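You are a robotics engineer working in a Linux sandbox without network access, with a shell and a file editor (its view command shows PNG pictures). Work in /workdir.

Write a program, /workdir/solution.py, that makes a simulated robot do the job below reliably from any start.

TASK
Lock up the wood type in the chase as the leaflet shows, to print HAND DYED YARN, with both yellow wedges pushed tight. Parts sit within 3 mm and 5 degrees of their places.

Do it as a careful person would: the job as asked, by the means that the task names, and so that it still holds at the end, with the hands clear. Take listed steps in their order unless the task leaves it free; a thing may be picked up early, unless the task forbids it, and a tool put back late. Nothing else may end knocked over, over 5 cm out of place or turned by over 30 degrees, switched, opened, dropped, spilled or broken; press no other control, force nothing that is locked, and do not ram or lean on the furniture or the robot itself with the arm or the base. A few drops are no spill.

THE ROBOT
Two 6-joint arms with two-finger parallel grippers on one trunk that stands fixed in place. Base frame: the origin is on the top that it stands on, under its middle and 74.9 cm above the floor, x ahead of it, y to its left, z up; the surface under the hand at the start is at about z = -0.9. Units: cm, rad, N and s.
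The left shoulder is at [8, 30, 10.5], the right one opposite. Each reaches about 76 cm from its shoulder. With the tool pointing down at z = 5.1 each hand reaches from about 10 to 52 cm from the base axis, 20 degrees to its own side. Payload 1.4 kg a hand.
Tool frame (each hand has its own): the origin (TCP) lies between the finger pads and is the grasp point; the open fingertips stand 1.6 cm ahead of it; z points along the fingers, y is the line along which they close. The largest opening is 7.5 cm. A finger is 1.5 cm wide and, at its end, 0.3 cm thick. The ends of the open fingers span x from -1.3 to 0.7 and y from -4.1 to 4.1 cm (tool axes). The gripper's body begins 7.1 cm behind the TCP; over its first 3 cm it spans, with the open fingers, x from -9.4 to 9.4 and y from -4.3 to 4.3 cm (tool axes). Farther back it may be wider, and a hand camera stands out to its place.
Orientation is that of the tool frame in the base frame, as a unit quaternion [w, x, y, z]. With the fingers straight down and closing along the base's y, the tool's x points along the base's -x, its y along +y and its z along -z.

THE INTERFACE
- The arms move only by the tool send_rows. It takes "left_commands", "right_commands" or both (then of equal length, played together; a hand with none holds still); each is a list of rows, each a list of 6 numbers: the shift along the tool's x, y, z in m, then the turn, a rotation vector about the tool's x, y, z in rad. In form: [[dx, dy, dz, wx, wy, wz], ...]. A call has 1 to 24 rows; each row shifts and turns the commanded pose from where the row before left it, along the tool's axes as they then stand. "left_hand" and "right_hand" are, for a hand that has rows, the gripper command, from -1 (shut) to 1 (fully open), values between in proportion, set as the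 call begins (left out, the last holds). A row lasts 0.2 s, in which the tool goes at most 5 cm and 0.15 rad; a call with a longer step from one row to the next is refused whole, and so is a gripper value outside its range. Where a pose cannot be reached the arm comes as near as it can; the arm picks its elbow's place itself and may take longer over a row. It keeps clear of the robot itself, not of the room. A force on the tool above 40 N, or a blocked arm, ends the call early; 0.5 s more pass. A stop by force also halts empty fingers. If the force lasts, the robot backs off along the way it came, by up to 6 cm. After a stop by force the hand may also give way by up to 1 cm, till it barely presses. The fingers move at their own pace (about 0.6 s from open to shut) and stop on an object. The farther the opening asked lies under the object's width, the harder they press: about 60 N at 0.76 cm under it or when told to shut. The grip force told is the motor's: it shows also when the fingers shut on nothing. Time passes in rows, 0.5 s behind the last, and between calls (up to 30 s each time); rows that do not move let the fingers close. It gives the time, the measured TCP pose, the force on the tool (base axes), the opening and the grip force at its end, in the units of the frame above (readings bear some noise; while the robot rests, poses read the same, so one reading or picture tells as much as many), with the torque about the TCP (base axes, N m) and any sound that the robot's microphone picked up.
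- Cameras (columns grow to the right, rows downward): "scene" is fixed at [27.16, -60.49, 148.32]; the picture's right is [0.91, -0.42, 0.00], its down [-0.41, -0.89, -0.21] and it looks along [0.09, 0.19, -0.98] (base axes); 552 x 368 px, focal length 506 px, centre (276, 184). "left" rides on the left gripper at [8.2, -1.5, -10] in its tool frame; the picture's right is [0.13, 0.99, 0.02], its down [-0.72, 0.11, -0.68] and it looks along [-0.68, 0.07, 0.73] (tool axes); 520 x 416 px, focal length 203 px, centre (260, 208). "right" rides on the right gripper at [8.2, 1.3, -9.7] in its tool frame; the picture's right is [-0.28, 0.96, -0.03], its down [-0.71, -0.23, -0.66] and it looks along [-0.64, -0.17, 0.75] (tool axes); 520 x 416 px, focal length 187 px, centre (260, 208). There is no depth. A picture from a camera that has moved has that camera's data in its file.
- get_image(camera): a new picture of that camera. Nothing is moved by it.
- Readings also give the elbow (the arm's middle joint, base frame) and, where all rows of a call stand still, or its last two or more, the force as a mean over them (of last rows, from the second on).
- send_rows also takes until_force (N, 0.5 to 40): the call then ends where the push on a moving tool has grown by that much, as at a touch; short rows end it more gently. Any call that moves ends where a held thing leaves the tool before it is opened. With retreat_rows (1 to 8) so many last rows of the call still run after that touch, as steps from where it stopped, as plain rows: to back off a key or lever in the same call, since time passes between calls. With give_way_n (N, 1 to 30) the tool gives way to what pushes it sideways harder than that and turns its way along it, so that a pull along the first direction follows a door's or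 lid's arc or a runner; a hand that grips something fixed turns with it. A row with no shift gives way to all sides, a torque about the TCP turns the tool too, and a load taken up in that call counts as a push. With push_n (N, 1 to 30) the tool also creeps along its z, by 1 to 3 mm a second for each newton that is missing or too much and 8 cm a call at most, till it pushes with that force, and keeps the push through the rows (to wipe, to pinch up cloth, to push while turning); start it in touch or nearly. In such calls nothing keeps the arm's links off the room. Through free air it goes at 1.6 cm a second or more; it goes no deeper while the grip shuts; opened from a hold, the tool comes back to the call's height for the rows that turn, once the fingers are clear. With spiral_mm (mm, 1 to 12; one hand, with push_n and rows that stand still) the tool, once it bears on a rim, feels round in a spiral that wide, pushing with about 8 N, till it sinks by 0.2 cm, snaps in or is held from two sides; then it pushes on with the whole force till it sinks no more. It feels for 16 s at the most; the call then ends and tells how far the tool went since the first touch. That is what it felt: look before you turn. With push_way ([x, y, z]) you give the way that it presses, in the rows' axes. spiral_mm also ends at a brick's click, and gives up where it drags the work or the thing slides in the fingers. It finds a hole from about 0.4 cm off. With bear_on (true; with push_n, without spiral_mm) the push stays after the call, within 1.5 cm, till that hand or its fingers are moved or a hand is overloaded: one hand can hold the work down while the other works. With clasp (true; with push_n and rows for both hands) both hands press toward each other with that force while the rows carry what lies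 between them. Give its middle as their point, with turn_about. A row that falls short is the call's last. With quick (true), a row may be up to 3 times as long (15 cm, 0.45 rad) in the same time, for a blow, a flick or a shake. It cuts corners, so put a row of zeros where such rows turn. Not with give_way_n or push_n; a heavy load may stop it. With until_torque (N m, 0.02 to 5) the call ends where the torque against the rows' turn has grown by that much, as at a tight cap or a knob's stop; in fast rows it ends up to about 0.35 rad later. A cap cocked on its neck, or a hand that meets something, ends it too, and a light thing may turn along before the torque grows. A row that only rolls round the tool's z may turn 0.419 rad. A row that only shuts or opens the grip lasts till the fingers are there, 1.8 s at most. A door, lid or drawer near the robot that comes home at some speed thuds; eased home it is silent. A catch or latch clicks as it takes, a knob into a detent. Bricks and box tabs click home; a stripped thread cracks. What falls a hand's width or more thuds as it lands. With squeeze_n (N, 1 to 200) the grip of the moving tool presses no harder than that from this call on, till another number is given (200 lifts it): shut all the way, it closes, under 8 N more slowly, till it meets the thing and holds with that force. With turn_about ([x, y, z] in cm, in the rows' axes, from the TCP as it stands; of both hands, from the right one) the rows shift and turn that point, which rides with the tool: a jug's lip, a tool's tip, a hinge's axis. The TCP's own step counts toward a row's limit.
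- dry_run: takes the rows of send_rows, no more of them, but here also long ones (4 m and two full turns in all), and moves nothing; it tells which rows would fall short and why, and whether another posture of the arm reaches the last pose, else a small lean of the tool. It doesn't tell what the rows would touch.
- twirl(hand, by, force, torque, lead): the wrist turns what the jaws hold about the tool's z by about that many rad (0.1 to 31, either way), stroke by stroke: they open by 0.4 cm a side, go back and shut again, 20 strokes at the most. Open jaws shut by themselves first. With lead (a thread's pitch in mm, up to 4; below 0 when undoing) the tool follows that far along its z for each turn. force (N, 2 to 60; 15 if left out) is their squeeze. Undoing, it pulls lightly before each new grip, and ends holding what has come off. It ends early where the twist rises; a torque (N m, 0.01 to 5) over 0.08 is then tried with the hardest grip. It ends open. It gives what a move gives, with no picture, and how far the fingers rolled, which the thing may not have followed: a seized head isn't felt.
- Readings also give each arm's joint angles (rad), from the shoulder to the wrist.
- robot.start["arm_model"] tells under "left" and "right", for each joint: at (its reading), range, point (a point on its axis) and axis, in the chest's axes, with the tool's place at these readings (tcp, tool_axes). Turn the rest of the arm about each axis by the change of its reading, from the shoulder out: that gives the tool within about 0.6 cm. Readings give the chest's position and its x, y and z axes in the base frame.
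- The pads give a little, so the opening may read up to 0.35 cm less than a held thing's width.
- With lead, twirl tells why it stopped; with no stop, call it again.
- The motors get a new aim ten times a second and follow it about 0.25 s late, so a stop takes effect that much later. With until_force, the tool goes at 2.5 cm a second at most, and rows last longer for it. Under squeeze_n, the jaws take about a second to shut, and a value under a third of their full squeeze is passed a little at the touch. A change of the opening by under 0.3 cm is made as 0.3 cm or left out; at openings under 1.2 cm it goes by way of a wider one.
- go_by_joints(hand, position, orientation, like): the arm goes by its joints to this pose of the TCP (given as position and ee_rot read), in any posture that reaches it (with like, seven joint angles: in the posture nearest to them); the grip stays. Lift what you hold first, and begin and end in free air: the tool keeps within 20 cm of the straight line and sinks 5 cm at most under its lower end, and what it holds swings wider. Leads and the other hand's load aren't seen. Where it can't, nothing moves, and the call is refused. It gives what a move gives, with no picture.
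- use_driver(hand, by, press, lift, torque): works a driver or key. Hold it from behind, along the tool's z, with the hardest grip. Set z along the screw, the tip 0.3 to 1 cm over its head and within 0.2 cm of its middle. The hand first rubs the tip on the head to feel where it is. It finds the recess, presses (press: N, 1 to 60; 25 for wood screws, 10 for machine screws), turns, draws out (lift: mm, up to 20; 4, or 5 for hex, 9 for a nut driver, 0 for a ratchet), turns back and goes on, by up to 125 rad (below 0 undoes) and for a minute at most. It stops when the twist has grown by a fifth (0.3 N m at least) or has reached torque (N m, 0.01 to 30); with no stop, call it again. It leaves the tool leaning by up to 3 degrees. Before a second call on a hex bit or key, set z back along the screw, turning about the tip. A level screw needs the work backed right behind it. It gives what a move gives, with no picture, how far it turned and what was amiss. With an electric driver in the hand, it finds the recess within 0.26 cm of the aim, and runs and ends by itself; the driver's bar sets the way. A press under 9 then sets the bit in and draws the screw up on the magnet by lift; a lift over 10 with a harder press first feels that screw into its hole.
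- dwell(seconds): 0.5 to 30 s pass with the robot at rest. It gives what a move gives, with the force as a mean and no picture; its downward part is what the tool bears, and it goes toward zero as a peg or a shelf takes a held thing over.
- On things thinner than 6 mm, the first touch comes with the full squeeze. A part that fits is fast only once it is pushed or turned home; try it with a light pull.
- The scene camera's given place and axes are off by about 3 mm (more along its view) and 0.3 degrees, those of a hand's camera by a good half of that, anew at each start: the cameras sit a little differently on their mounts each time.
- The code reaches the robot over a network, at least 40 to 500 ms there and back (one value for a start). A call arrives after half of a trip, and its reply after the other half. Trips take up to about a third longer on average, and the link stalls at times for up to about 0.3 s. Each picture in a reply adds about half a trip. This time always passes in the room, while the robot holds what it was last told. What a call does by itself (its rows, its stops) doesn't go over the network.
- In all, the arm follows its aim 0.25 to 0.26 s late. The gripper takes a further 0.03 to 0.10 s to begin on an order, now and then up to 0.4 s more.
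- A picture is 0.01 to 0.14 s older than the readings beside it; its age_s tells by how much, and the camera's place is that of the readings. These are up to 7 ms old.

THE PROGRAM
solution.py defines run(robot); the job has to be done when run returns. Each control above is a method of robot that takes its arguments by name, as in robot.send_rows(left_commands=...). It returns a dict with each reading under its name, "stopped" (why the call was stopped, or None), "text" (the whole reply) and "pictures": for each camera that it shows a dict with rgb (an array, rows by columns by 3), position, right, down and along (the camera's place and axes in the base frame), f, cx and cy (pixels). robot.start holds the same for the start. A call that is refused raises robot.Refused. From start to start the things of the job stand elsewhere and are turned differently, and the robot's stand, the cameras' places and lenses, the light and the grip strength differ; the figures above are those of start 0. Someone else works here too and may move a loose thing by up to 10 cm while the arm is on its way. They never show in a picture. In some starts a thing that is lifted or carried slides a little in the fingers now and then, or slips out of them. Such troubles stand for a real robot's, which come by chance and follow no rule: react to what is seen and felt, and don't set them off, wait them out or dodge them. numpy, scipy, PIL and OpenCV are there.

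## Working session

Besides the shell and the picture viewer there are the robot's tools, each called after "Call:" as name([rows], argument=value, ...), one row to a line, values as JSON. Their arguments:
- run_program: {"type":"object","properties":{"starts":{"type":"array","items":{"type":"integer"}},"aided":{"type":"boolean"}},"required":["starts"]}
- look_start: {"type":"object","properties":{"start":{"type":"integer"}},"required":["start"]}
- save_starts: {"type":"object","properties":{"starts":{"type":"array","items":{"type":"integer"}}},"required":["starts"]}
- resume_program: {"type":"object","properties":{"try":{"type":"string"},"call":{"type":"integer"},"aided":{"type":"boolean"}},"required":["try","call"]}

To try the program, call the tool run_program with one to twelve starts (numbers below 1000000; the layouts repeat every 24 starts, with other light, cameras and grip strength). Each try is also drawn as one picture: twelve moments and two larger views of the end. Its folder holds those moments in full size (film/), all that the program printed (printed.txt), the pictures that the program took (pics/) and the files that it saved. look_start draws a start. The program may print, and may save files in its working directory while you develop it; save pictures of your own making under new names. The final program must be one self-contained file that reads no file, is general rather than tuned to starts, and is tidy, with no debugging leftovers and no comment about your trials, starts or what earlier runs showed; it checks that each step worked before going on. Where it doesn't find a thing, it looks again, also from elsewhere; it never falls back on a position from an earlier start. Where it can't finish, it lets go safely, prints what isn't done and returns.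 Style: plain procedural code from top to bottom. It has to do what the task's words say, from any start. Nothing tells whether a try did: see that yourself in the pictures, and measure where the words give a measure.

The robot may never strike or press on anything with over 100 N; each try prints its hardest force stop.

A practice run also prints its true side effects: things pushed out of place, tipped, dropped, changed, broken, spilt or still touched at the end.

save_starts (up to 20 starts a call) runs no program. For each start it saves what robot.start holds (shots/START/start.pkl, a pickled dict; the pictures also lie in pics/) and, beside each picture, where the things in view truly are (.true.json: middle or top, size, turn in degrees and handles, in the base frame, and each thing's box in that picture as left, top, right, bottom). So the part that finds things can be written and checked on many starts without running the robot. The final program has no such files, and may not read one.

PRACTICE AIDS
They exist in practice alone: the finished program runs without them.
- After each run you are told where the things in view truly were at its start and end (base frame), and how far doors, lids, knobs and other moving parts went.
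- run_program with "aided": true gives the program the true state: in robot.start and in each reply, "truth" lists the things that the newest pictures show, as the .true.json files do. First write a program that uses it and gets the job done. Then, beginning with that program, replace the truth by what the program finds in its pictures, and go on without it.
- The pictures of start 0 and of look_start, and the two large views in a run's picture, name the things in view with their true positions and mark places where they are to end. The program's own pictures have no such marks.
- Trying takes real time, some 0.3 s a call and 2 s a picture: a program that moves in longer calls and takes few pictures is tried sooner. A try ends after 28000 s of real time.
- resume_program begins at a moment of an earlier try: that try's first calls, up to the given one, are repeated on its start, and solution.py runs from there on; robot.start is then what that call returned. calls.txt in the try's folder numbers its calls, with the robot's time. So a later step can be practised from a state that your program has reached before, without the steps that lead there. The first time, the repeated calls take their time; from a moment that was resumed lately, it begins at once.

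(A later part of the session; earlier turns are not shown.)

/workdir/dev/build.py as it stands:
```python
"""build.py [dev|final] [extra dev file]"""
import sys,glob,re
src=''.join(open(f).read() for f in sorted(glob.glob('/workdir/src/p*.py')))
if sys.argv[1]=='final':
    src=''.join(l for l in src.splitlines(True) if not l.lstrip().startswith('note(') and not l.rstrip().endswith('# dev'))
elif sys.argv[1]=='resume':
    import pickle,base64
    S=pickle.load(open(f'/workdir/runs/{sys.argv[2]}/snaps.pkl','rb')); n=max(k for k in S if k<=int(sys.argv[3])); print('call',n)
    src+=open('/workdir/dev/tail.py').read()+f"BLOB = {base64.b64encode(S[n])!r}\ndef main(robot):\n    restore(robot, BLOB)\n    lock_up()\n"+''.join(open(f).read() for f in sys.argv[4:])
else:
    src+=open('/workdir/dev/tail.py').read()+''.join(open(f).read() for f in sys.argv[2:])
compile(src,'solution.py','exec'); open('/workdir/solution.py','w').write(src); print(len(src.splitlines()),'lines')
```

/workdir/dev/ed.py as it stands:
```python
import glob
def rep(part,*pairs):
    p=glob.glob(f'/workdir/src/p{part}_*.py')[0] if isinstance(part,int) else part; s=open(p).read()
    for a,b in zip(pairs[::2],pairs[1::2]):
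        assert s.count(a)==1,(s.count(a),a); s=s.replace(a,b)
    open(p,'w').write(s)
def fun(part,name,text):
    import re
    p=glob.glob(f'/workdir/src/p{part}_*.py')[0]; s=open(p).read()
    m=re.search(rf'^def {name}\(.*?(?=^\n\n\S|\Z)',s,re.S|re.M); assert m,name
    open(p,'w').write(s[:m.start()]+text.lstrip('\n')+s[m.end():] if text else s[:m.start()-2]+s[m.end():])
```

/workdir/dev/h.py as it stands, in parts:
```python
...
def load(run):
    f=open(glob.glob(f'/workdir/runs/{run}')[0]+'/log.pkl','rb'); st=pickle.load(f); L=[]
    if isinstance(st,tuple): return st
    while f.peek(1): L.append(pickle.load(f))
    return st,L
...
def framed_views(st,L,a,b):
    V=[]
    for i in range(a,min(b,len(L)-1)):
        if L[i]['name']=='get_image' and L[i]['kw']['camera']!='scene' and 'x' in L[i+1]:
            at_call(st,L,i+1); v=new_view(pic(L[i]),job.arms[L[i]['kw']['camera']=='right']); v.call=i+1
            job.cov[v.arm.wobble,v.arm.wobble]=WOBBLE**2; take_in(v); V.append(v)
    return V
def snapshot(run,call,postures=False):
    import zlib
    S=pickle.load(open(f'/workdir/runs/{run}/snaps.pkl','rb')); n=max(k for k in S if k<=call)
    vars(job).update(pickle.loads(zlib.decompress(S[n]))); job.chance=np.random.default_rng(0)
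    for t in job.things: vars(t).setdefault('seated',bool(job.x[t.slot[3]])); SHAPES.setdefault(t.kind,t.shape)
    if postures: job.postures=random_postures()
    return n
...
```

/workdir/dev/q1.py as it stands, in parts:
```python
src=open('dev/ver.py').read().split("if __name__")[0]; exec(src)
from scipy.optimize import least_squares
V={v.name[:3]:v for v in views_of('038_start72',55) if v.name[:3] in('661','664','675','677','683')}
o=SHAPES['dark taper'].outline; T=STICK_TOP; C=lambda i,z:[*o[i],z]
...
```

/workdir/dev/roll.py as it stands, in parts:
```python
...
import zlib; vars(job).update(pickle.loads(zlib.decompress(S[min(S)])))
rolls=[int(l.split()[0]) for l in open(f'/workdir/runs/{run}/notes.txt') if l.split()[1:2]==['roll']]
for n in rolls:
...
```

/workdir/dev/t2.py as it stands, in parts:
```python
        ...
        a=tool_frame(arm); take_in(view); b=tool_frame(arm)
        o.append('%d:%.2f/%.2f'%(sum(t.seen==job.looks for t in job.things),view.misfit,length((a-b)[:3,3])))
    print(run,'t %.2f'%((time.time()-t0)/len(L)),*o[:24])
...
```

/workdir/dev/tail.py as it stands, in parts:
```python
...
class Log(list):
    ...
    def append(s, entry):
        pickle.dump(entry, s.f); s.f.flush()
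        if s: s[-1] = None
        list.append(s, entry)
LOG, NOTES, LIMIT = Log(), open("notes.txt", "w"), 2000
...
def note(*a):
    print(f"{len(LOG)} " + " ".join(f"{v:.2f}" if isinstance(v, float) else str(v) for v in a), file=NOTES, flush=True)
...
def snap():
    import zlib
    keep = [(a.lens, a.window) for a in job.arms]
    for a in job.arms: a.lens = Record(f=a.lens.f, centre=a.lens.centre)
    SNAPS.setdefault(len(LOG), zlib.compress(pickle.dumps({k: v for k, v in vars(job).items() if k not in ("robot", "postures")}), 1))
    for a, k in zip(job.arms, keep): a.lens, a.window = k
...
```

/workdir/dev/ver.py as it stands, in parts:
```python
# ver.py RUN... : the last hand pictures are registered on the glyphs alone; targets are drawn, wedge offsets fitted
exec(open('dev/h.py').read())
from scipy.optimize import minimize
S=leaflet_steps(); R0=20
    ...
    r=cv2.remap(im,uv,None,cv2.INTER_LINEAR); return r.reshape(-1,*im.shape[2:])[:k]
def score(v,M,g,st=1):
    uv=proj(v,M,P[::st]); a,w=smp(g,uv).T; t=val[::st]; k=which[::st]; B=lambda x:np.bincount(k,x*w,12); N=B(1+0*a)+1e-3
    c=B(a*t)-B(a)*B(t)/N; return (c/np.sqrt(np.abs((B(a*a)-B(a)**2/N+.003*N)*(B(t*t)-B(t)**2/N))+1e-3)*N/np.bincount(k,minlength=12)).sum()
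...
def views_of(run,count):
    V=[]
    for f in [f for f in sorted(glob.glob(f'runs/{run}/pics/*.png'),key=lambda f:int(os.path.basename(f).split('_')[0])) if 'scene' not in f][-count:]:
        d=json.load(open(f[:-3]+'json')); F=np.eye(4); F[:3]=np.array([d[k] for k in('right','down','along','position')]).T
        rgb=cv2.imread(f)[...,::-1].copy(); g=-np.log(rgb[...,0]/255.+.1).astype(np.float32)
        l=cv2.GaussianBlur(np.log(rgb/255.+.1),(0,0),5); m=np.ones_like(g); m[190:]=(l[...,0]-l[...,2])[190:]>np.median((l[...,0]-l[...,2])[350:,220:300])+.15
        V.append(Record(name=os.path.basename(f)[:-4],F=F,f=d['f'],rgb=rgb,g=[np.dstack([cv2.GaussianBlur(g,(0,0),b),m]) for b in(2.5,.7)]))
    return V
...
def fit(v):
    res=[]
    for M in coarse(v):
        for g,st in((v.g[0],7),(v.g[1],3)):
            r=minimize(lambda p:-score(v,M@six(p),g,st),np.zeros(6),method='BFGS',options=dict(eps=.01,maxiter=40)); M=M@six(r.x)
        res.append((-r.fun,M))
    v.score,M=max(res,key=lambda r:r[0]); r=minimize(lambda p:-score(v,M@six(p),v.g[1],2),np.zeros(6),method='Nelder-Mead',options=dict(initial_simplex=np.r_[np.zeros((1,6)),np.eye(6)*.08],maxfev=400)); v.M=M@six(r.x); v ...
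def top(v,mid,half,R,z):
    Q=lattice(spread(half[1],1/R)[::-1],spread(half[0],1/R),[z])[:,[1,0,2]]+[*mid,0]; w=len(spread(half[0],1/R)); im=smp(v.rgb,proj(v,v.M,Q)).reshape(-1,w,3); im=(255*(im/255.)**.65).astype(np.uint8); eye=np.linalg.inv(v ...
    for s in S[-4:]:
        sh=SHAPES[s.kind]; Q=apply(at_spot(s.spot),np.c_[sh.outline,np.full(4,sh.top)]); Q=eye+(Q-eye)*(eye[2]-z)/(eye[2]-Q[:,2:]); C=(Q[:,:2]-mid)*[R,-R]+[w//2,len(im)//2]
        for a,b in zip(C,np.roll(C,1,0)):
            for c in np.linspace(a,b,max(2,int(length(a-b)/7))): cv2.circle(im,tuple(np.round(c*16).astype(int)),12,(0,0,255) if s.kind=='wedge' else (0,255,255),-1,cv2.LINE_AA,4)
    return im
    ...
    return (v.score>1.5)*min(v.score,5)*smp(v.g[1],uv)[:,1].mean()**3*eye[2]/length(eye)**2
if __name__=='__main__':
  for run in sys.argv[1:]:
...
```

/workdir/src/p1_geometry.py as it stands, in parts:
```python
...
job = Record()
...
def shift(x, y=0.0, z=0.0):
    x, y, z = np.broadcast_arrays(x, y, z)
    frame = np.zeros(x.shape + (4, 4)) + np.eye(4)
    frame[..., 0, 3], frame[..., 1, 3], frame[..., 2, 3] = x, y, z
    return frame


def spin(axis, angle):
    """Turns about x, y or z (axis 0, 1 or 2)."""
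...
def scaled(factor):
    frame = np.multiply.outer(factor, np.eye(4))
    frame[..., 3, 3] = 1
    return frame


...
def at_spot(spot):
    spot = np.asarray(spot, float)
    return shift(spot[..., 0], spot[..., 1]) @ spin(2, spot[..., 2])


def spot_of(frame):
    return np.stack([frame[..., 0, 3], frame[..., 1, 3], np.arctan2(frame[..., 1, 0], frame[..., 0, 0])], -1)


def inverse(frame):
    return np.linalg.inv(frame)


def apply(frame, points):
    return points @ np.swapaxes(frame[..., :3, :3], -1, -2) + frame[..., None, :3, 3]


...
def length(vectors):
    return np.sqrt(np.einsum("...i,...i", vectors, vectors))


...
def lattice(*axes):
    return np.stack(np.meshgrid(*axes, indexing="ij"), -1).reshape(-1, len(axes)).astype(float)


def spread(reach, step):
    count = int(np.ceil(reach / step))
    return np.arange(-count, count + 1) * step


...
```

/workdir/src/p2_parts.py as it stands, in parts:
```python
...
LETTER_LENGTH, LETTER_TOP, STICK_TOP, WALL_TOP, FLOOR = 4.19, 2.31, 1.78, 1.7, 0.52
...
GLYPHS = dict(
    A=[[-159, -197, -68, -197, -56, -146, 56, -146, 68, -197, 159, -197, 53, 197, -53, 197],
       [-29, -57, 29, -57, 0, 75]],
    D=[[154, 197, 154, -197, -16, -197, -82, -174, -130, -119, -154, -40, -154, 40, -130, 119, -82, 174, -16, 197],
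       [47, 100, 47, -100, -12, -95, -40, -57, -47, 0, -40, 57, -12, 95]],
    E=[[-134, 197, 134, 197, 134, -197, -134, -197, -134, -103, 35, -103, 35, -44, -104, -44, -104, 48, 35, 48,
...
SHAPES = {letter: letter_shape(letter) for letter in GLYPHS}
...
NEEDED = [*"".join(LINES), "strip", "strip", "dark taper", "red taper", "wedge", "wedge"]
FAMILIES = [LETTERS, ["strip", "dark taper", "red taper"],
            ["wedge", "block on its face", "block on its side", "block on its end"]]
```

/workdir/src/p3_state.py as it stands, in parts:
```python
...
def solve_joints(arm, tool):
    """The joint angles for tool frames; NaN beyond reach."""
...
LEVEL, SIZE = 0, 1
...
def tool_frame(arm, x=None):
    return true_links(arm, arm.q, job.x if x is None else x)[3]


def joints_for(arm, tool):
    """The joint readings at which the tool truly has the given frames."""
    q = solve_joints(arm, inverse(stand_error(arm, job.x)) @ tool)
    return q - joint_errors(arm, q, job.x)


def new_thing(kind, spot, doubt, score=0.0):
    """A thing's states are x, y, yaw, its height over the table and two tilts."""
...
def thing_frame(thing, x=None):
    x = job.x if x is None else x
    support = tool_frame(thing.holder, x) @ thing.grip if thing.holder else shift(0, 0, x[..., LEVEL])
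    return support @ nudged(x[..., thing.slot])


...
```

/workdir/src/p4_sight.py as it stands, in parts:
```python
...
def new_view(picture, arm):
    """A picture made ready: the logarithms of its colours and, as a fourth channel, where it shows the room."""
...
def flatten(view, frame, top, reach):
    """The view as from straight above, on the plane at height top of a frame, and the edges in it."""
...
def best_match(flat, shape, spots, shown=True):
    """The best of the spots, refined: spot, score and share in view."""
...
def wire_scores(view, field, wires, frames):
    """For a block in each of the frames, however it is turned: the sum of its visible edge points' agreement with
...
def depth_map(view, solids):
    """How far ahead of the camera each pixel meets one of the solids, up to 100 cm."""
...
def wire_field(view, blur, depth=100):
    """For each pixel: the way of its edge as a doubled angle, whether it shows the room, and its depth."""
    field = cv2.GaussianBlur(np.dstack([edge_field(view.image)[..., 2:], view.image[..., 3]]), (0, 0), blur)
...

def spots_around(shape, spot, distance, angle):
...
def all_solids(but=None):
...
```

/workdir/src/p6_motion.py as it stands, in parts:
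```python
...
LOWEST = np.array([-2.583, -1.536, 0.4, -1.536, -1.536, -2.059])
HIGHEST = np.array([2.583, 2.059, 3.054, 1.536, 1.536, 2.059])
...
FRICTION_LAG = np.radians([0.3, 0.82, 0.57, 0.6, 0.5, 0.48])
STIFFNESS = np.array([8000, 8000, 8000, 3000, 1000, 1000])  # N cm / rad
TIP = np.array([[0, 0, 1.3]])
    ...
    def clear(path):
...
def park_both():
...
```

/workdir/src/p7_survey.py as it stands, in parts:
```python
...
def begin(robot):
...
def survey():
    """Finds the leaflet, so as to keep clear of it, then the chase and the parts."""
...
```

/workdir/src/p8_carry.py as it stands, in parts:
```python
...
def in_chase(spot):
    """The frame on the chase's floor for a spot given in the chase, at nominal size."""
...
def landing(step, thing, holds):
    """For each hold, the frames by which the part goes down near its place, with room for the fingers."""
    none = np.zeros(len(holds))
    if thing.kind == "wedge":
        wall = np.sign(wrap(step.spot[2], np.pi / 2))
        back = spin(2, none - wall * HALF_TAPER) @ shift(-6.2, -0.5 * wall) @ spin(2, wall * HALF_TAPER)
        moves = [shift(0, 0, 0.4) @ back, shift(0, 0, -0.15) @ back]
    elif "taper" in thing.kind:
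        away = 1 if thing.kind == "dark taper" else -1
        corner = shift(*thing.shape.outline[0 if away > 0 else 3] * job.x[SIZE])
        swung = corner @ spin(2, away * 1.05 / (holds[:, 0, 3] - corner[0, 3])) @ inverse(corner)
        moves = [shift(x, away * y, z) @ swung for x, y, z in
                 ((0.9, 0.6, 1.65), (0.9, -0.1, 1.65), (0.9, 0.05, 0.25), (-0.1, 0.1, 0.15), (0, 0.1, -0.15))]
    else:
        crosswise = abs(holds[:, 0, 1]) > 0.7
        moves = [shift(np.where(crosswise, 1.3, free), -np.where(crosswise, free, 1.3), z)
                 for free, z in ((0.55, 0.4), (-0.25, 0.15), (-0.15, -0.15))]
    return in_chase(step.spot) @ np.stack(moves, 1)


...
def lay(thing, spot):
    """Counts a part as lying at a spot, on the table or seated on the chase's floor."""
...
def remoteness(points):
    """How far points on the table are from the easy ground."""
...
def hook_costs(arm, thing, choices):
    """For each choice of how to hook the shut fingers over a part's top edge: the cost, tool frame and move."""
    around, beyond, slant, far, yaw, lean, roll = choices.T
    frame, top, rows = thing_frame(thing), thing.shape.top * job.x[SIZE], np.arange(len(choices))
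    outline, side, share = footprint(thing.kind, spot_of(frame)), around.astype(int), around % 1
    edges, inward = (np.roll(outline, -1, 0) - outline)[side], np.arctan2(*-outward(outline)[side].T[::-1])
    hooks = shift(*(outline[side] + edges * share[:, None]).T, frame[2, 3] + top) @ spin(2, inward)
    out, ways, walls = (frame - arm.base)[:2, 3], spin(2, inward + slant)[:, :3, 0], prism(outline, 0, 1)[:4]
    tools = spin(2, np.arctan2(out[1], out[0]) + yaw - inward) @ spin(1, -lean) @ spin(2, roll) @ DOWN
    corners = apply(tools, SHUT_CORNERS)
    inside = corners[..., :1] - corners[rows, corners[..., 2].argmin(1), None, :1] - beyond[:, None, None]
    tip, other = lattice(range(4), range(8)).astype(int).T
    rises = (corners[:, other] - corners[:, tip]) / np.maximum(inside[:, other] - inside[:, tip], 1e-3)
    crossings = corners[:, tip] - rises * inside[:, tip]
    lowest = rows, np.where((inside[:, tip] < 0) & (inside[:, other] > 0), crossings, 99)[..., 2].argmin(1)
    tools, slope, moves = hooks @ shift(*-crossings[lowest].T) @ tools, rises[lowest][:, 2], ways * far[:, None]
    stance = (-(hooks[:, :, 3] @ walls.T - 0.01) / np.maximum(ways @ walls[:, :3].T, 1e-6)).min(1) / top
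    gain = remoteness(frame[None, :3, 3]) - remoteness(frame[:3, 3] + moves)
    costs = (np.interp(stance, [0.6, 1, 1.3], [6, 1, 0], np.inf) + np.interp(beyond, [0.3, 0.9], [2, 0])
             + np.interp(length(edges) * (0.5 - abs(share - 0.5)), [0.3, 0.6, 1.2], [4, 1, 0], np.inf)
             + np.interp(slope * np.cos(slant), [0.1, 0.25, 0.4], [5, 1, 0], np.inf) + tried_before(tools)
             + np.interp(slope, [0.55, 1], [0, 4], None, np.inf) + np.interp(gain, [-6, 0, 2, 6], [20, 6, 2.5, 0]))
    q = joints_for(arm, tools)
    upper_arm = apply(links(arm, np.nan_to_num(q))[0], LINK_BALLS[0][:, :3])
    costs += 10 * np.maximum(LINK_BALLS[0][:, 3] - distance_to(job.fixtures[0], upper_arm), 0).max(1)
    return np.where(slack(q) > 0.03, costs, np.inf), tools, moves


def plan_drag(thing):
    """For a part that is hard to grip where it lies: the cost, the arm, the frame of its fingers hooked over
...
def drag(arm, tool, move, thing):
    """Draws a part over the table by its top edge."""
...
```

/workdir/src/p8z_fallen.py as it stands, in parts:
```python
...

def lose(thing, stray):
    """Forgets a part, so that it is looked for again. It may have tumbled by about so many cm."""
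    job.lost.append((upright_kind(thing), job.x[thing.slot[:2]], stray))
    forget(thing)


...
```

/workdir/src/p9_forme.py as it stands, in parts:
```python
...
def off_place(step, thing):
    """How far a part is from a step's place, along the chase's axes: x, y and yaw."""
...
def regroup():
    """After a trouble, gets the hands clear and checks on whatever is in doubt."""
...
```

View /workdir/v/a.png

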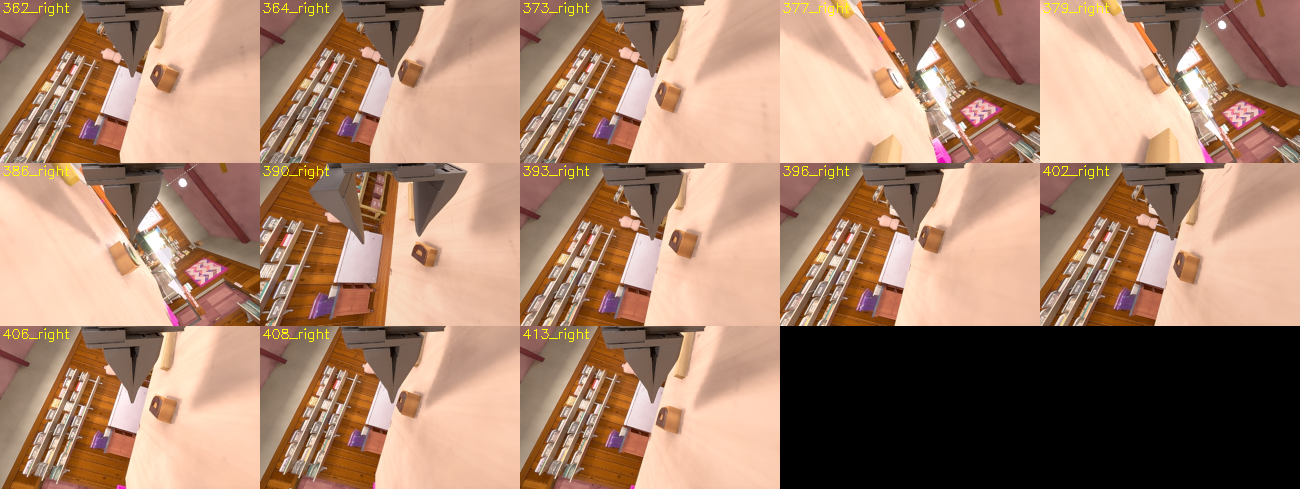

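```bash
cd /workdir && cat dev/m_drag.py; grep -h -B2 -A4 " drag D" runs/036_start55/notes.txt | grep -v descend | cut -c1-130 | head -20; python - <<'E'
import glob,re,numpy as np
for f in sorted(glob.glob('/workdir/runs/0[23]*/notes.txt')):
    out=[]
    for l in open(f):
        m=re.match(r'\d+ (drag|fetch) ([A-Z]|wedge) \[(.*?)\]',l)
        if m:
            p=np.array(m[3].split(),float); r=min(np.hypot(p[0]-8,p[1]+30),np.hypot(p[0]-8,p[1]-30))
            if r>67: out.append(f'{m[1][0]}{m[2][0]}{r:.1f}')
    if out: print(f[14:25],*out,end=' | ')
E
```

```text
LIMIT = 400
def ease(thing):
    holds, aw = ways_to_hold(thing)
    return min((aw + strain(arm, thing, thing_frame(thing) @ holds, grip_widths(thing, holds) + 1.5)).min() for arm in job.arms)
def main(robot):
    begin(robot); survey(); snap()
    for thing in list(job.things):
        if thing.kind in NEEDED and min(length((thing_frame(thing) - a.base)[:2, 3]) for a in job.arms) > 63:
            for _ in range(5):
                e = ease(thing); note("ease", thing.kind, job.x[thing.slot[:3]], e)
                if e < 3: break
                try:
                    cost, arm, tool, move = plan_drag(thing)
                    if np.isinf(cost): break
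                    note("drag", move); drag(arm, thing, tool, move); note("guess", job.x[thing.slot[:3]]); check_on(arm, thing)
                except Trouble as t:
                    regroup(t)
                    if not any(thing is o for o in job.things): break
    for arm in job.arms: park(arm)
432 off D loose
432 drag plan right 3.90 [ 0.35  0.9   0.31  3.47 -0.26  1.12 -1.71]
432 drag D [ 82.02 -21.25   0.51] inf 3.90 [-2.54  2.37  0.  ]
439 hooked True [-0.07  0.08  0.15]
440 dragged [-0.21  0.33  0.13]
442 off D loose
442 drag plan right 3.26 [0.51 0.82 0.66 5.45 0.25 1.12 1.14]
442 drag D [ 79.63 -19.29   0.49] inf 3.26 [-4.98  2.21  0.  ]
449 hooked False [-0.02  0.09 -0.03]
450 dragged [-0.42  0.37  0.17]
455 off D loose
455 drag plan right 1.20 [1.67 0.88 0.06 5.9  0.46 0.98 1.45]
455 drag D [ 75.68 -17.36   0.41] inf 1.20 [-5.27 -2.65  0.  ]
462 hooked True [-0.06 -0.04 -0.13]
463 dragged [-0.35 -0.19  0.09]
020_start0/ dY69.4 | 020_start14 dA67.8 | 020_start6/ dD68.4 | 020_start7/ dD74.7 dD72.4 dD69.2 | 021_start14 dA67.8 | 021_start17 dN68.6 | 021_start20 dN67.7 | 023_start54 dD68.1 | 024_start55 dD74.6 dD72.1 dD68.6 | 036_start41 dN68.5 | 036_start55 dD74.5 dD72.4 dD68.9 | 
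```

```bash
cd /workdir && cat > dev/m_drag.py <<'E'
LIMIT = 400
def told(thing):
    for l in LOG[::-1]:
        for t in l.get('r', {}).get('truth', []):
            if length(np.array(t['centre'][:2]) - job.x[thing.slot[:2]]) < 5: return np.r_[t['centre'], np.radians(t['yaw'])]
def main(robot):
    begin(robot); survey(); snap(); note("level", job.x[LEVEL], job.x[SIZE])
    for thing in list(job.things):
        if thing.kind in GLYPHS and thing.kind in NEEDED and min(length((thing_frame(thing) - a.base)[:2, 3]) for a in job.arms) > 66:
            for _ in range(4):
                note("at", thing.kind, job.x[thing.slot[:3]], told(thing))
                try:
                    cost, arm, tool, move = plan_drag(thing)
                    if np.isinf(cost): break
                    note("drag", move, apply(inverse(thing_frame(thing)) @ tool, TIP), joints_for(arm, tool)); drag(arm, tool, move, thing)
                except Trouble as t:
                    note(t); regroup()
                    if not any(thing is o for o in job.things): break
            note("at", thing.kind, job.x[thing.slot[:3]], told(thing))
    park_both()
E
python dev/build.py dev dev/m_drag.py; awk '/^def leverage/,/^def glide/' src/p6_motion.py | awk '/^def (leverage|drive|reachable|droop|send)\(/{p=1} /^def /&&!/^def (leverage|drive|reachable|droop|send)\(/{p=0} p'; grep -h -A8 "^def slack\|^def reachable" src/*.py
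```

```text
2675 lines
def leverage(arm, q, force):
    """By how much the soft joints have to be led for the fingertips to press with a force (x, y, z)."""
    tips = apply(links(arm, np.vstack([q, q + 1e-4 * np.eye(6)]))[3], TIP)[:, 0]
    return (tips[1:] - tips[0]) / 1e-4 @ force / STIFFNESS


def drive(arm, path, pace=3.5, gap=None, touching=False, force=(0, 0, 0)):
    """Goes along a path of joint readings at pace cm a row. Each joint is led by its friction's lag."""
    path = np.vstack([arm.q, path])
    shifts, turns = step_sizes(links(arm, path)[3])
    way = np.r_[0, np.cumsum(np.maximum(length(shifts), length(turns) * 28) + 1e-9)]
    count = int(way[-1] / pace) + (4 if way[-1] > 1 else 2)
    speeds = np.minimum(np.minimum(np.arange(count) + 1, count - np.arange(count)), 4)
    q = np.transpose([np.interp(np.cumsum(speeds) / speeds.sum() * way[-1], way, joint) for joint in path.T])
    aims, heading, last = [], np.zeros(6), arm.q
    for row in q:
        moves = abs(row - last) > 0.001
        heading, last = np.where(moves, np.sign(row - last), heading), np.where(moves, row, last)
        aims.append(row + arm.bias + FRICTION_LAG * heading + leverage(arm, row, force))
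    send(arm, aims + aims[-1:] * 3 + [q[-1] + arm.bias], gap)
    if not touching:
        arm.bias = np.clip(arm.bias + 0.5 * (q[-1] - arm.q) * abs(heading), -0.009, 0.009)


def reachable(arm, tools):
    """Joint readings for tool frames; a tool that is out of reach is leant outward about its tip."""
    q = joints_for(arm, tools)
    tip = shift(*np.moveaxis(apply(tools, np.array([[0, 0, 1.0]]))[..., 0, :], -1, 0))
    tip = tip @ spin(2, np.arctan2(tip[..., 1, 3] - arm.base[1, 3], tip[..., 0, 3] - arm.base[0, 3]))
    for lean in np.arange(0.02, 0.4, 0.03):
        short = slack(q) < 0.02
        if not short.any():
            break
        q = np.where(short[..., None], joints_for(arm, tip @ spin(1, -lean) @ inverse(tip) @ tools), q)
    return q


def slack(q):
    """How far the joints are from their ends; negative beyond them and beyond reach."""
    return np.nan_to_num(np.minimum(q - LOWEST, HIGHEST - q).min(-1), nan=-1.0)


def load_balls(thing):
    """A part as balls in its own frame."""
    corners, radius = thing.shape.outline, 0.5
    rim = np.vstack([np.linspace(a, b, int(length(b - a) / 1.5) + 2)[1:]
--
def reachable(arm, tools):
    """Joint readings for tool frames; a tool that is out of reach is leant outward about its tip."""
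    q = joints_for(arm, tools)
    tip = shift(*np.moveaxis(apply(tools, np.array([[0, 0, 1.0]]))[..., 0, :], -1, 0))
    tip = tip @ spin(2, np.arctan2(tip[..., 1, 3] - arm.base[1, 3], tip[..., 0, 3] - arm.base[0, 3]))
    for lean in np.arange(0.02, 0.4, 0.03):
        short = slack(q) < 0.02
        if not short.any():
            break
```

Call:
run_program(starts=[79], aided=true)

```text
start 79: the program ran to its end; ended at 458 s after 128 calls; force stops 0; side effects: none; picture: runs/039_start79/film.png
truly, at the start (base frame, cm): iron chase middle [41.0, -19.7, 0.9], turned -38.0 degrees; letter d block middle [81.5, -21.2, 1.2], turned 28.0 degrees; letter n block middle [33.2, 1.0, 1.2], turned 123.0 degrees; letter h block middle [24.2, -37.8, 1.2], turned -104.0 degrees; furniture strip middle [56.8, -30.4, 0.9], turned -120.0 degrees; letter e block middle [14.7, -19.6, 1.2], turned -29.0 degrees; letter y block middle [0.2, -14.5, 1.2], turned 81.0 degrees; letter d block middle [22.1, 13.3, 1.2], turned -22.0 degrees; furniture strip middle [78.5, -38.0, 0.9], turned 63.0 degrees; letter n block middle [33.6, -46.2, 1.2], turned 37.0 degrees; letter r block middle [15.5, -4.5, 1.2], turned 110.0 degrees; letter a block middle [13.8, 9.5, 1.2], turned -67.0 degrees; letter y block middle [27.1, -9.9, 1.2], turned 169.0 degrees; dark taper stick middle [32.7, -34.8, 0.9], turned -24.0 degrees; red taper stick middle [63.1, -56.3, 0.9], turned 153.0 degrees; wedge quoin middle [63.3, -17.0, 1.0], turned -50.0 degrees
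truly, at the end (base frame, cm): iron chase middle [41.0, -19.7, 0.9], turned -38.0 degrees; letter d block middle [65.7, -26.4, 1.2], turned 28.0 degrees; letter n block middle [33.2, 1.0, 1.2], turned 123.0 degrees; letter a block middle [17.8, -29.6, 1.2], turned 110.0 degrees; letter h block middle [24.2, -37.8, 1.2], turned -104.0 degrees; furniture strip middle [56.8, -30.4, 0.9], turned -120.0 degrees; letter d block middle [21.1, -21.1, 1.2], turned -174.0 degrees; letter e block middle [14.7, -19.6, 1.2], turned -29.0 degrees; letter y block middle [0.2, -14.5, 1.2], turned 81.0 degrees; letter d block middle [22.1, 13.3, 1.2], turned -22.0 degrees; furniture strip middle [78.5, -38.0, 0.9], turned 63.0 degrees; letter n block middle [33.6, -46.2, 1.2], turned 37.0 degrees; letter r block middle [15.5, -4.5, 1.2], turned 110.0 degrees; letter a block middle [13.8, 9.5, 1.2], turned -67.0 degrees; letter y block middle [27.1, -9.9, 1.2], turned 169.0 degrees; dark taper stick middle [32.7, -34.8, 0.9], turned -24.0 degrees
calls 128 real 423 cpu 172 mem 557
```

```bash
cd /workdir && sed -n '/level/,$p' runs/039_start79/notes.txt | cut -c1-150 | head -18; python - <<'E'
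exec(open('dev/h.py').read())
import re
print(np.degrees(FRICTION_LAG),STIFFNESS,LOWEST,HIGHEST)
N=[int(os.path.basename(f)[:3]) for f in sorted(glob.glob('runs/039_start79/pics/*right.png'))]; print(N[-16:])
def crop(run,n,x=200):
    im=cv2.imread(f'runs/{run}/pics/{n:03d}_right.png')[::-1,::-1][170:320,x:x+170]; im=cv2.resize(im,None,fx=1.5,fy=1.5,interpolation=cv2.INTER_CUBIC); cv2.putText(im,str(n),(2,12),0,.45,(0,255,255)); return im
first=[n for n in N if json.load(open(f'runs/039_start79/pics/{n:03d}_right.json'))['position'][2]<10.5][:5]
cv2.imwrite('v/a.png',np.vstack([np.hstack([crop('038_start79',n) for n in (362,364,373,377,379)]),np.hstack([crop('038_start79',n) for n in (386,393,396,402,408)]),np.hstack([crop('039_start79',n) for n in first])]))
for n in (362,364,373,377,379,386,393,396,402,406,408,413):
    print(n,json.load(open(f'runs/038_start79/pics/{n}_right.json'))['position'],end=' ')
for n in first: print(n,json.load(open(f'runs/039_start79/pics/{n:03d}_right.json'))['position'],end=' ')
E
```

```text
78 level -0.40 1.01
78 at D [ 81.89 -21.02   0.5 ] [ 81.5  -21.2    1.2    0.49]
78 drag plan right 3.66 [ 2.32  1.15 -0.8   5.86  0.09  1.3  -1.34]
78 drag [-1.74 -5.59  0.  ] [[0.72 2.72 2.54]] [ 0.07  1.37  0.66 -0.19  0.12 -1.37]
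81 descend [ 0.08 -0.03  0.17]
85 descend [0.03 0.06 0.29]
87 dragged
89 at D [ 80.25 -26.04   0.56] [ 80.   -26.2    1.2    0.54]
89 drag plan right 1.84 [0.62 1.2  0.74 5.55 0.26 1.17 1.23]
89 drag [-5.35  1.5   0.  ] [[ 0.21 -2.77  2.46]] [0.01 1.33 0.61 0.05 0.26 1.27]
93 descend [ 0.02 -0.14  0.02]
95 descend [-0.02  0.04 -0.26]
97 dragged
101 anchor [-0.   -0.01 -0.   -0.01 -0.    0.  ]
103 at D [ 75.4  -24.83   0.46] [ 74.9  -24.9    1.2    0.47]
103 drag plan right 1.03 [ 1.46  0.92 -0.28  6.   -0.61  1.03 -1.27]
103 drag [-5.9  -1.12  0.  ] [[2.16 0.19 2.54]] [ 0.18  1.2   0.72  0.34 -0.61 -1.77]
106 descend [ 0.03 -0.04 -0.05]
[0.3  0.82 0.57 0.6  0.5  0.48] [8000 8000 8000 3000 1000 1000] [-2.58 -1.54  0.4  -1.54 -1.54 -2.06] [2.58 2.06 3.05 1.54 1.54 2.06]
[97, 99, 103, 106, 108, 116, 119, 121, 127, 131, 134, 136, 141, 146, 150, 156]
362 [72.44, -9.08, 8.98] 364 [72.19, -8.98, 6.71] 373 [70.74, -13.12, 8.02] 377 [73.3, -35.57, 5.71] 379 [73.37, -35.48, 4.24] 386 [72.17, -32.55, 4.8] 393 [74.39, -10.53, 8.79] 396 [74.4, -10.32, 7.03] 402 [71.91, -15.03, 7.82] 406 [72.58, -13.91, 9.07] 408 [72.51, -13.74, 6.8] 413 [72.68, -17.5, 7.94] 106 [69.65, -12.76, 9.28] 108 [69.52, -12.72, 7.3] 116 [67.74, -18.02, 9.16] 119 [72.27, -37.9, 5.49] 121 [72.29, -37.83, 3.66] 
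```

View /workdir/v/a.png

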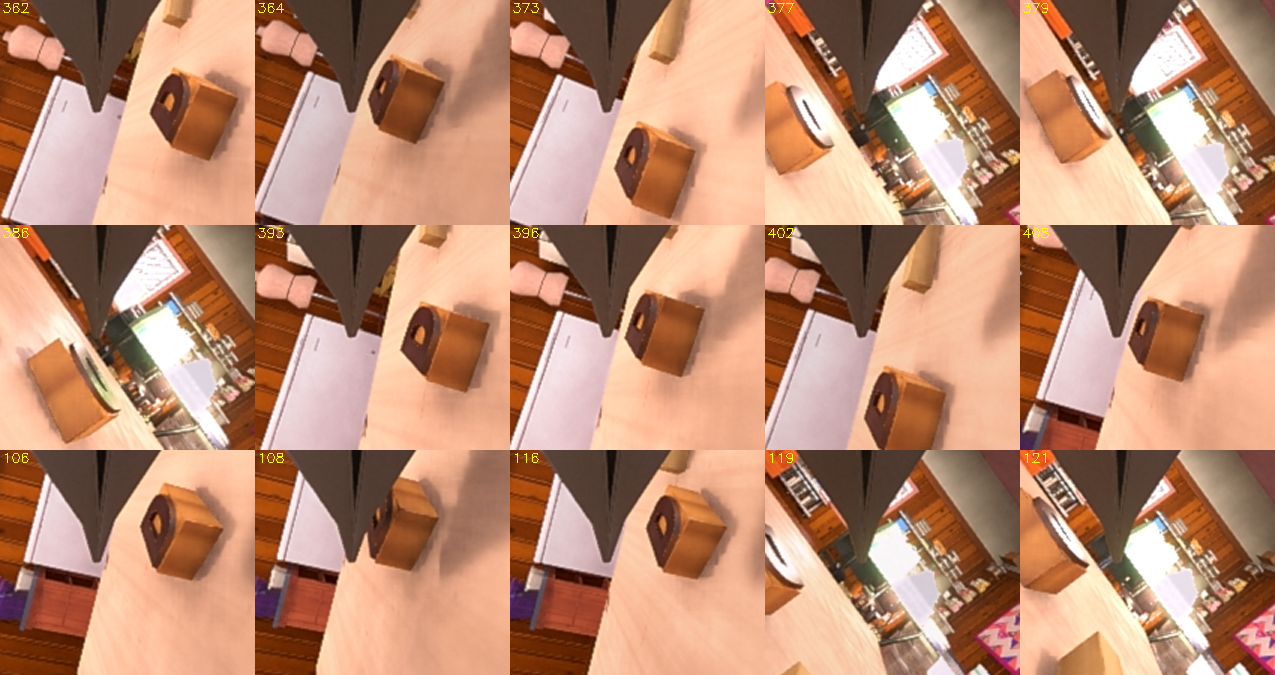

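```bash
cd /workdir && cat > dev/q2.py <<'E'
exec(open('dev/h.py').read())
snapshot('039_start79',80); arm=job.arms[1]
D=max((t for t in job.things if t.kind=='D'),key=lambda t:job.x[t.slot[0]])
for n in (73,88,109,362,364,373,377,379,386,390,393,396,402,406,408,413):
    f=f'runs/038_start79/pics/{n:03d}_right'; d=json.load(open(f+'.json')); F=np.eye(4); F[:3]=np.array([d[k] for k in('right','down','along','position')]).T
    x=job.x.copy(); q=solve_joints(arm,F@inverse(arm.mount)); arm.q=q; arm.gap=0 if n>300 and n!=390 else 7.4; job.x[arm.wobble]=0
    v=new_view({**d,'rgb':cv2.imread(f+'.png')[...,::-1].copy()},arm)
    if np.isnan(q).any(): print(n,'nan'); continue
    fr=shift(83,-23,job.x[LEVEL])@spin(2,.8)@scaled(job.x[SIZE]); flat=flatten(v,fr,D.shape.top,np.array([12,12]))
    spot,sc,sh=best_match(flat,D.shape,spots_around(D.shape,0,6,1.2)); G=fr@at_spot(spot); tip=apply(tool_frame(arm),TIP)[0]
    print(n,'D',spot_of(G),round(sc,2),'tip',tip,'in D',apply(inverse(G),tip[None])[0],'q',q)
E
python dev/q2.py
```

```text
73 D [ 81.81 -21.14   0.52] 0.8 tip [ 79.93 -21.13  11.54] in D [-1.6   0.93 11.77] q [ 0.11  1.13  0.63  0.27 -0.23 -1.68]
88 D [ 82.96 -31.08  -0.65] 0.07 tip [ 78.06 -36.81  13.54] in D [-0.43 -7.42 13.74] q [-0.1   0.95  0.94  0.01 -0.21 -1.18]
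109 D [ 81.86 -20.96   0.51] 0.81 tip [ 80.03 -21.22  11.09] in D [-1.7   0.66 11.33] q [ 0.11  1.14  0.63  0.26 -0.23 -1.69]
362 D [ 81.83 -20.84   0.54] 0.74 tip [ 81.4  -18.55   6.05] in D [0.8  2.16 6.36] q [ 0.18  1.25  0.69 -0.06 -0.35 -1.37]
364 D [ 81.98 -21.02   0.56] 0.52 tip [ 81.19 -18.41   3.73] in D [0.7  2.6  4.07] q [ 0.18  1.28  0.72 -0.1  -0.34 -1.36]
373 D [ 83.14 -22.85   0.78] 0.7 tip [ 79.64 -22.57   4.87] in D [-2.25  2.63  5.2 ] q [ 0.11  1.13  0.95 -0.16 -0.28 -1.35]
377 D [ 82.85 -22.47   0.84] 0.43 tip [ 82.05 -25.12   5.07] in D [-2.47 -1.16  5.39] q [0.05 1.35 0.44 0.22 0.28 1.35]
379 D [ 82.92 -22.6    0.71] 0.42 tip [ 81.91 -24.89   3.61] in D [-2.22 -1.07  3.95] q [0.05 1.33 0.53 0.14 0.3  1.37]
386 D [ 84.28 -21.77   0.54] 0.31 tip [ 80.94 -22.14   3.74] in D [-3.02  1.38  4.08] q [0.1  1.29 0.57 0.18 0.23 1.33]
390 D [ 83.76 -22.34   0.58] 0.81 tip [ 80.01 -21.18  10.23] in D [-2.47  2.97 10.48] q [ 0.11  1.15  0.63  0.26 -0.23 -1.68]
393 D [ 83.64 -21.95   0.59] 0.74 tip [ 82.99 -20.34   5.87] in D [0.35 1.68 6.18] q [ 0.15  1.38  0.48 -0.01 -0.36 -1.4 ]
396 D [ 83.83 -22.14   0.59] 0.63 tip [ 83.   -20.11   4.02] in D [0.43 2.13 4.35] q [ 0.16  1.42  0.47 -0.02 -0.36 -1.41]
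402 D [ 84.71 -23.89   0.75] 0.68 tip [ 80.6  -24.66   4.67] in D [-3.47  2.22  5.  ] q [ 0.08  1.17  0.92 -0.21 -0.27 -1.38]
406 D [ 84.43 -23.62   0.78] 0.74 tip [ 82.82 -22.04   6.23] in D [-0.03  2.23  6.53] q [ 0.07  1.33  0.58 -0.07 -0.11 -1.33]
408 D [ 84.37 -23.4    0.8 ] 0.61 tip [ 82.75 -21.8    3.77] in D [0.02 2.24 4.11] q [ 0.07  1.37  0.58 -0.09 -0.11 -1.33]
413 D [ 86.36 -25.44   1.06] 0.7 tip [ 82.89 -25.57   4.79] in D [-1.78  2.92  5.12] q [ 0.01  1.36  0.53 -0.02 -0.05 -1.31]
```

```bash
cd /workdir
cat > dev/q3.py <<'E'
exec(open('dev/h.py').read())
import re
seen=set(); last=[]
def note(*a): last.append(a)
for f in sorted(glob.glob('runs/0[23]*/notes.txt'))[::-1]:
    run=f.split('/')[1]; lay=int(run[9:])%24
    if lay in seen or lay%2!=int(sys.argv[1]) or run[:3] not in('020','021','023','024','036'): continue
    P=[np.array(m[2].split(),float) for m in re.finditer(r'\d+ drag ([A-Za-z ]+) \[(.*?)\]',open(f).read())]
    if not P: continue
    try: S=pickle.load(open(f'runs/{run}/snaps.pkl','rb')); snapshot(run,min(S)); job.easy
    except Exception as e: continue
    seen.add(lay); job.failed=[]
    for t in job.things:
        if t.kind in NEEDED and any(length((job.x[t.slot[:3]]-p)[:2])<1 for p in P):
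            last.clear(); c,arm,tool,mv=plan_drag(t); b=min(last,key=lambda a:a[2])[3] if last else np.zeros(7)
            print(f'{lay} {t.kind[:4]} {remoteness(thing_frame(t)[None,:3,3])[0]:.0f}: {c:.1f} s{int(b[0])} {b[2]:.1f} {b[3]:.0f}',flush=True)
E
(python dev/q3.py 0 > /tmp/o0 & python dev/q3.py 1 > /tmp/o1; wait)
python - <<'E'
exec(open('dev/ed.py').read())
rep('src/p8_carry.py','''    gain = remoteness(frame[None, :3, 3]) - remoteness(frame[:3, 3] + moves)
''','''    # If the fingers slide along the edge, the part goes nearly square to it.
    slides = spin(2, inward + np.clip(slant, -0.15, 0.15))[:, :3, 0] * (far * np.cos(slant))[:, None]
    gain = remoteness(frame[None, :3, 3]) - np.maximum(*(remoteness(frame[:3, 3] + gone) for gone in (moves, slides)))
''')
E
(python dev/q3.py 0 > /tmp/n0 & python dev/q3.py 1 > /tmp/n1; wait); paste -d'>' <(cat /tmp/o0 /tmp/o1) <(cat /tmp/n0 /tmp/n1 | cut -d: -f2) | tr '\n' '|'
```

```text
18 D 6: 6.6 s1 0.7 5> 7.2 s1 0.8 5|18 stri 4: 3.1 s0 0.8 5> 3.7 s0 1.0 6|6 D 10: 0.8 s2 0.6 6> 1.2 s2 0.2 6|6 E 10: 0.9 s1 -0.5 6> 1.1 s3 0.1 6|6 dark 4: 2.9 s2 -0.6 3> 3.0 s2 0.2 3|4 D 11: 1.5 s3 -0.8 6> 1.6 s2 0.1 6|2 D 11: 5.4 s2 -0.4 3> 6.4 s0 0.3 6|20 N 10: 0.8 s0 0.6 6> 1.4 s0 0.4 6|20 stri 15: 1.8 s0 -1.0 6> 4.3 s0 -0.9 6|14 A 10: 2.2 s0 0.3 4> 2.4 s0 0.3 5|14 red  10: 1.5 s3 0.1 6> 1.6 s3 0.1 6|14 stri 10: 1.9 s2 1.0 6> 6.0 s2 1.0 6|10 N 7: 0.8 s3 0.3 6> 1.0 s3 0.2 6|10 wedg 7: 0.9 s3 0.1 6> 0.9 s3 0.1 6|0 Y 11: 1.0 s1 0.5 6> 1.5 s1 0.2 6|0 red  14: 0.9 s0 0.2 6> 1.0 s0 0.1 6|7 D 17: 4.3 s0 0.2 5> 3.8 s0 0.1 5|7 stri 14: 2.7 s0 1.0 6> 3.5 s0 0.8 6|7 wedg 11: 3.6 s2 0.8 6> 3.6 s2 0.8 6|5 H 5: 1.6 s0 -0.4 6> 1.6 s0 -0.2 6|17 N 10: 0.8 s0 -0.4 6> 1.0 s0 -0.2 6|17 stri 8: 3.2 s0 -0.8 6> 4.3 s0 -0.6 6|1 A 5: 1.3 s1 0.6 6> 1.6 s1 0.3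 6|19 E 4: 4.2 s1 -0.6 5> 5.7 s1 -0.3 3|15 A 5: 3.8 s2 -0.1 6> 3.7 s2 -0.1 6|13 D 6: 0.8 s1 0.1 6> 0.8 s1 0.1 6|13 R 6: 1.0 s2 0.3 6> 1.1 s2 0.1 6|
```

```bash
cd /workdir && sed -n 10,16p src/p4_sight.py; sed -n 50,58p src/p4_sight.py; python - <<'E'
exec(open('dev/ed.py').read())
rep('src/p8_carry.py','''((0.9, 0.6, 1.65), (0.9, -0.1, 1.65), (0.9, 0.05, 0.25), (-0.1''','''((1.6, 0.6, 1.65), (1.6, -0.1, 1.65), (1.6, 0.05, 0.25), (-0.1''',
'''                 for free, z in ((0.55, 0.4), (-0.25''','''                 for free, z in ((1.4 if step.kind == "strip" else 0.55, 0.4), (-0.25''')
rep('src/p8z_fallen.py','''def lose(thing, stray):''','''def perch(step, views):
    """The frame in which a step's stick shows with its end on the chase's wall; None if it shows lying flat."""
    shape, size, solids = SHAPES[step.kind], job.x[SIZE], all_solids(step.thing)
    half = shape.outline.max() * size
    raised, along, across, yaw = lattice([0, 1], np.arange(-2.2, 0.5, 0.1), spread(0.35, 0.07), spread(0.02, 0.01)).T
    frames = (in_chase(step.spot) @ shift(along, across) @ spin(2, yaw) @ shift(half)
              @ spin(1, raised * (WALL_TOP - FLOOR) * size / (2 * half + along)) @ shift(-half))
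    agree, count = sum(np.array(wire_scores(view, wire_field(view, 0.9, depth_map(view, solids)), shape.wires,
                                            frames @ scaled(size))) for view in views)
    scores = (agree - 0.12 * count) / (0.5 * len(views) * len(shape.wires))
    note("perch", step.kind, scores.reshape(2, -1).max(1), along[scores.argmax()])
    best = (scores - 0.08 * raised).argmax()
    return frames[best] if raised[best] else None


def lose(thing, stray):''')
E
cat > dev/q4.py <<'E'
exec(open('dev/ver.py').read().split("if __name__")[0].replace('def top(','def top_(').replace('def score(','def score_(').replace('-score(','-score_('))
import re
last=[]
def note(*a): last.append(a)
if sys.argv[1]=='bad':
    snapshot('039_start79',80); job.x[LEVEL]=0; job.x[SIZE]=1; job.things=[job.chase]; job.x[job.chase.slot]=0; job.fixtures=job.fixtures[:0]
    for s in S[:15]: s.thing=new_thing(s.kind,s.spot,.1,1); lay(s.thing,s.spot)
    for v in views_of('038_start72',55):
        if v.name[:3] in('683','685','690','761','763','775','780','782','802','814'):
            fit(v); job.arms[1].gap=0 if v.name[:3] in('683','685','690','763','775','780') else 4
            w=new_view(dict(f=v.f,rgb=v.rgb,cx=260,cy=208),job.arms[1]); M=v.M.copy(); M[:3]/=np.cbrt(np.linalg.det(M)); w.frame=shift(0,0,FLOOR)@inverse(M)
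            perch(S[14],[w]); print(v.name,round(v.score,1),last[-1][2],round(last[-1][3],1))
else:
  for run in sys.argv[1:]:
    st,L=load(run); N=[l.split(None,2) for l in open(f'runs/{run}/notes.txt') if re.match(r'\d+ off ',l)]; K=[re.match(r'[a-zA-Z]+( taper)?',n[2])[0] for n in N]; out=[]; sti=iter((4,9,14,15))
    for i in range(len(N)-1):
        if K[i] in FAMILIES[1] and K[i+1]!=K[i]:
            j=next(sti,None); c=int(N[i][0])
            if j is None or S[j].kind!=K[i]: continue
            V=framed_views(st,L,c-9,c); job.chase=[t for t in job.things if t.kind=='chase'][0]
            S[j].thing=min((t for t in job.things if t.kind==K[i]),key=lambda t:length(off_place(S[j],t)[:2]))
            r=[]
            for v in V[:1]+V[-1:]: perch(S[j],[v]); r.append('%.2f/%.2f'%tuple(last[-1][2]))
            out.append(K[i][0]+' '+' '.join(r).replace('0.','.'))
    print(run[4:],' | '.join(out),flush=True)
E
(python dev/q4.py bad; python dev/q4.py 036_start{41,42,53}) > /tmp/a 2>&1 & python dev/q4.py 036_start{55,56} 024_start{57,59} 023_start{32,50,51}; wait; cat /tmp/a
```

```text
def camera_frame(view, x=None):
    """Where a view was taken from: fixed once the filter has learnt from it."""
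    x = job.x if x is None else x
    if view.frame is not None:
        return view.frame
    return tool_frame(view.arm, x) @ view.arm.mount @ nudged(x[..., view.arm.bracket])

def new_view(picture, arm):
    """A picture made ready: the logarithms of its colours and, as a fourth channel, where it shows the room."""
    view = Record(arm=arm, f=picture["f"], rgb=picture["rgb"], centre=np.array([picture["cx"], picture["cy"]]) - 0.5)
    view.frame, view.q, view.gap = (None, arm.q, arm.gap) if arm else (given_frame(picture), None, None)
    colours = log_colours(view.rgb)
    free = np.ones(colours.shape[:2]) if arm is None else gripper_mask(view, colours.shape[:2])
    view.image = np.dstack([colours, free]).astype(np.float32)
    return view

start55 s .31/.29 .34/.37 | s .27/.25 .27/.25 | d .34/.28 .25/.19 | r .48/.42 .27/.26
start56 s .22/.21 .43/.47 | s .26/.23 .53/.54 | d .29/.18 .56/.53 | r .16/.12 .42/.42
start57 s .25/.22 .59/.59 | s .25/.22 .39/.28 | d .16/.14 .43/.36 | r .21/.20 .60/.48
start59 s .25/.24 .33/.26 | s .33/.32 .36/.28 | d .43/.24 .49/.27 | r .47/.44 .30/.30
start32 s .38/.37 .38/.39 | s .39/.46 .37/.36 | d .28/.24 .38/.34 | r .40/.40 .50/.48
start50 s .24/.22 .41/.31 | s .24/.30 .35/.28 | d .33/.28 .33/.28 | r .19/.15 .39/.34
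start51 s .16/.18 .38/.36 | s .29/.27 .37/.33 | d .17/.14 .41/.40 | r .43/.39 .38/.36
683_right 4.8 [0.18 0.28] -1.1
685_right 8.6 [0.37 0.42] -1.4
690_right 8.9 [0.36 0.45] -1.3
761_right 8.8 [0.15 0.32] -1.1
763_right 9.8 [0.2  0.32] -1.2
775_right 5.5 [0.17 0.32] -1.3
780_right 5.7 [0.2  0.32] -1.3
782_right 8.4 [0.11 0.34] -1.3
802_right 4.4 [0.17 0.25] -0.2
814_right 8.5 [0.33 0.28] -1.0
start41 s .38/.40 .40/.42 | s .45/.44 .51/.50 | d .43/.44 .41/.35 | r .53/.49 .34/.35
start42 s .38/.33 .47/.40 | s .26/.22 .47/.40 | d .40/.44 .34/.25 | r .42/.50 .47/.47
start53 s .38/.33 .35/.51 | s .30/.25 .40/.29 | d .33/.22 .35/.31 | r .43/.40 .52/.48
```

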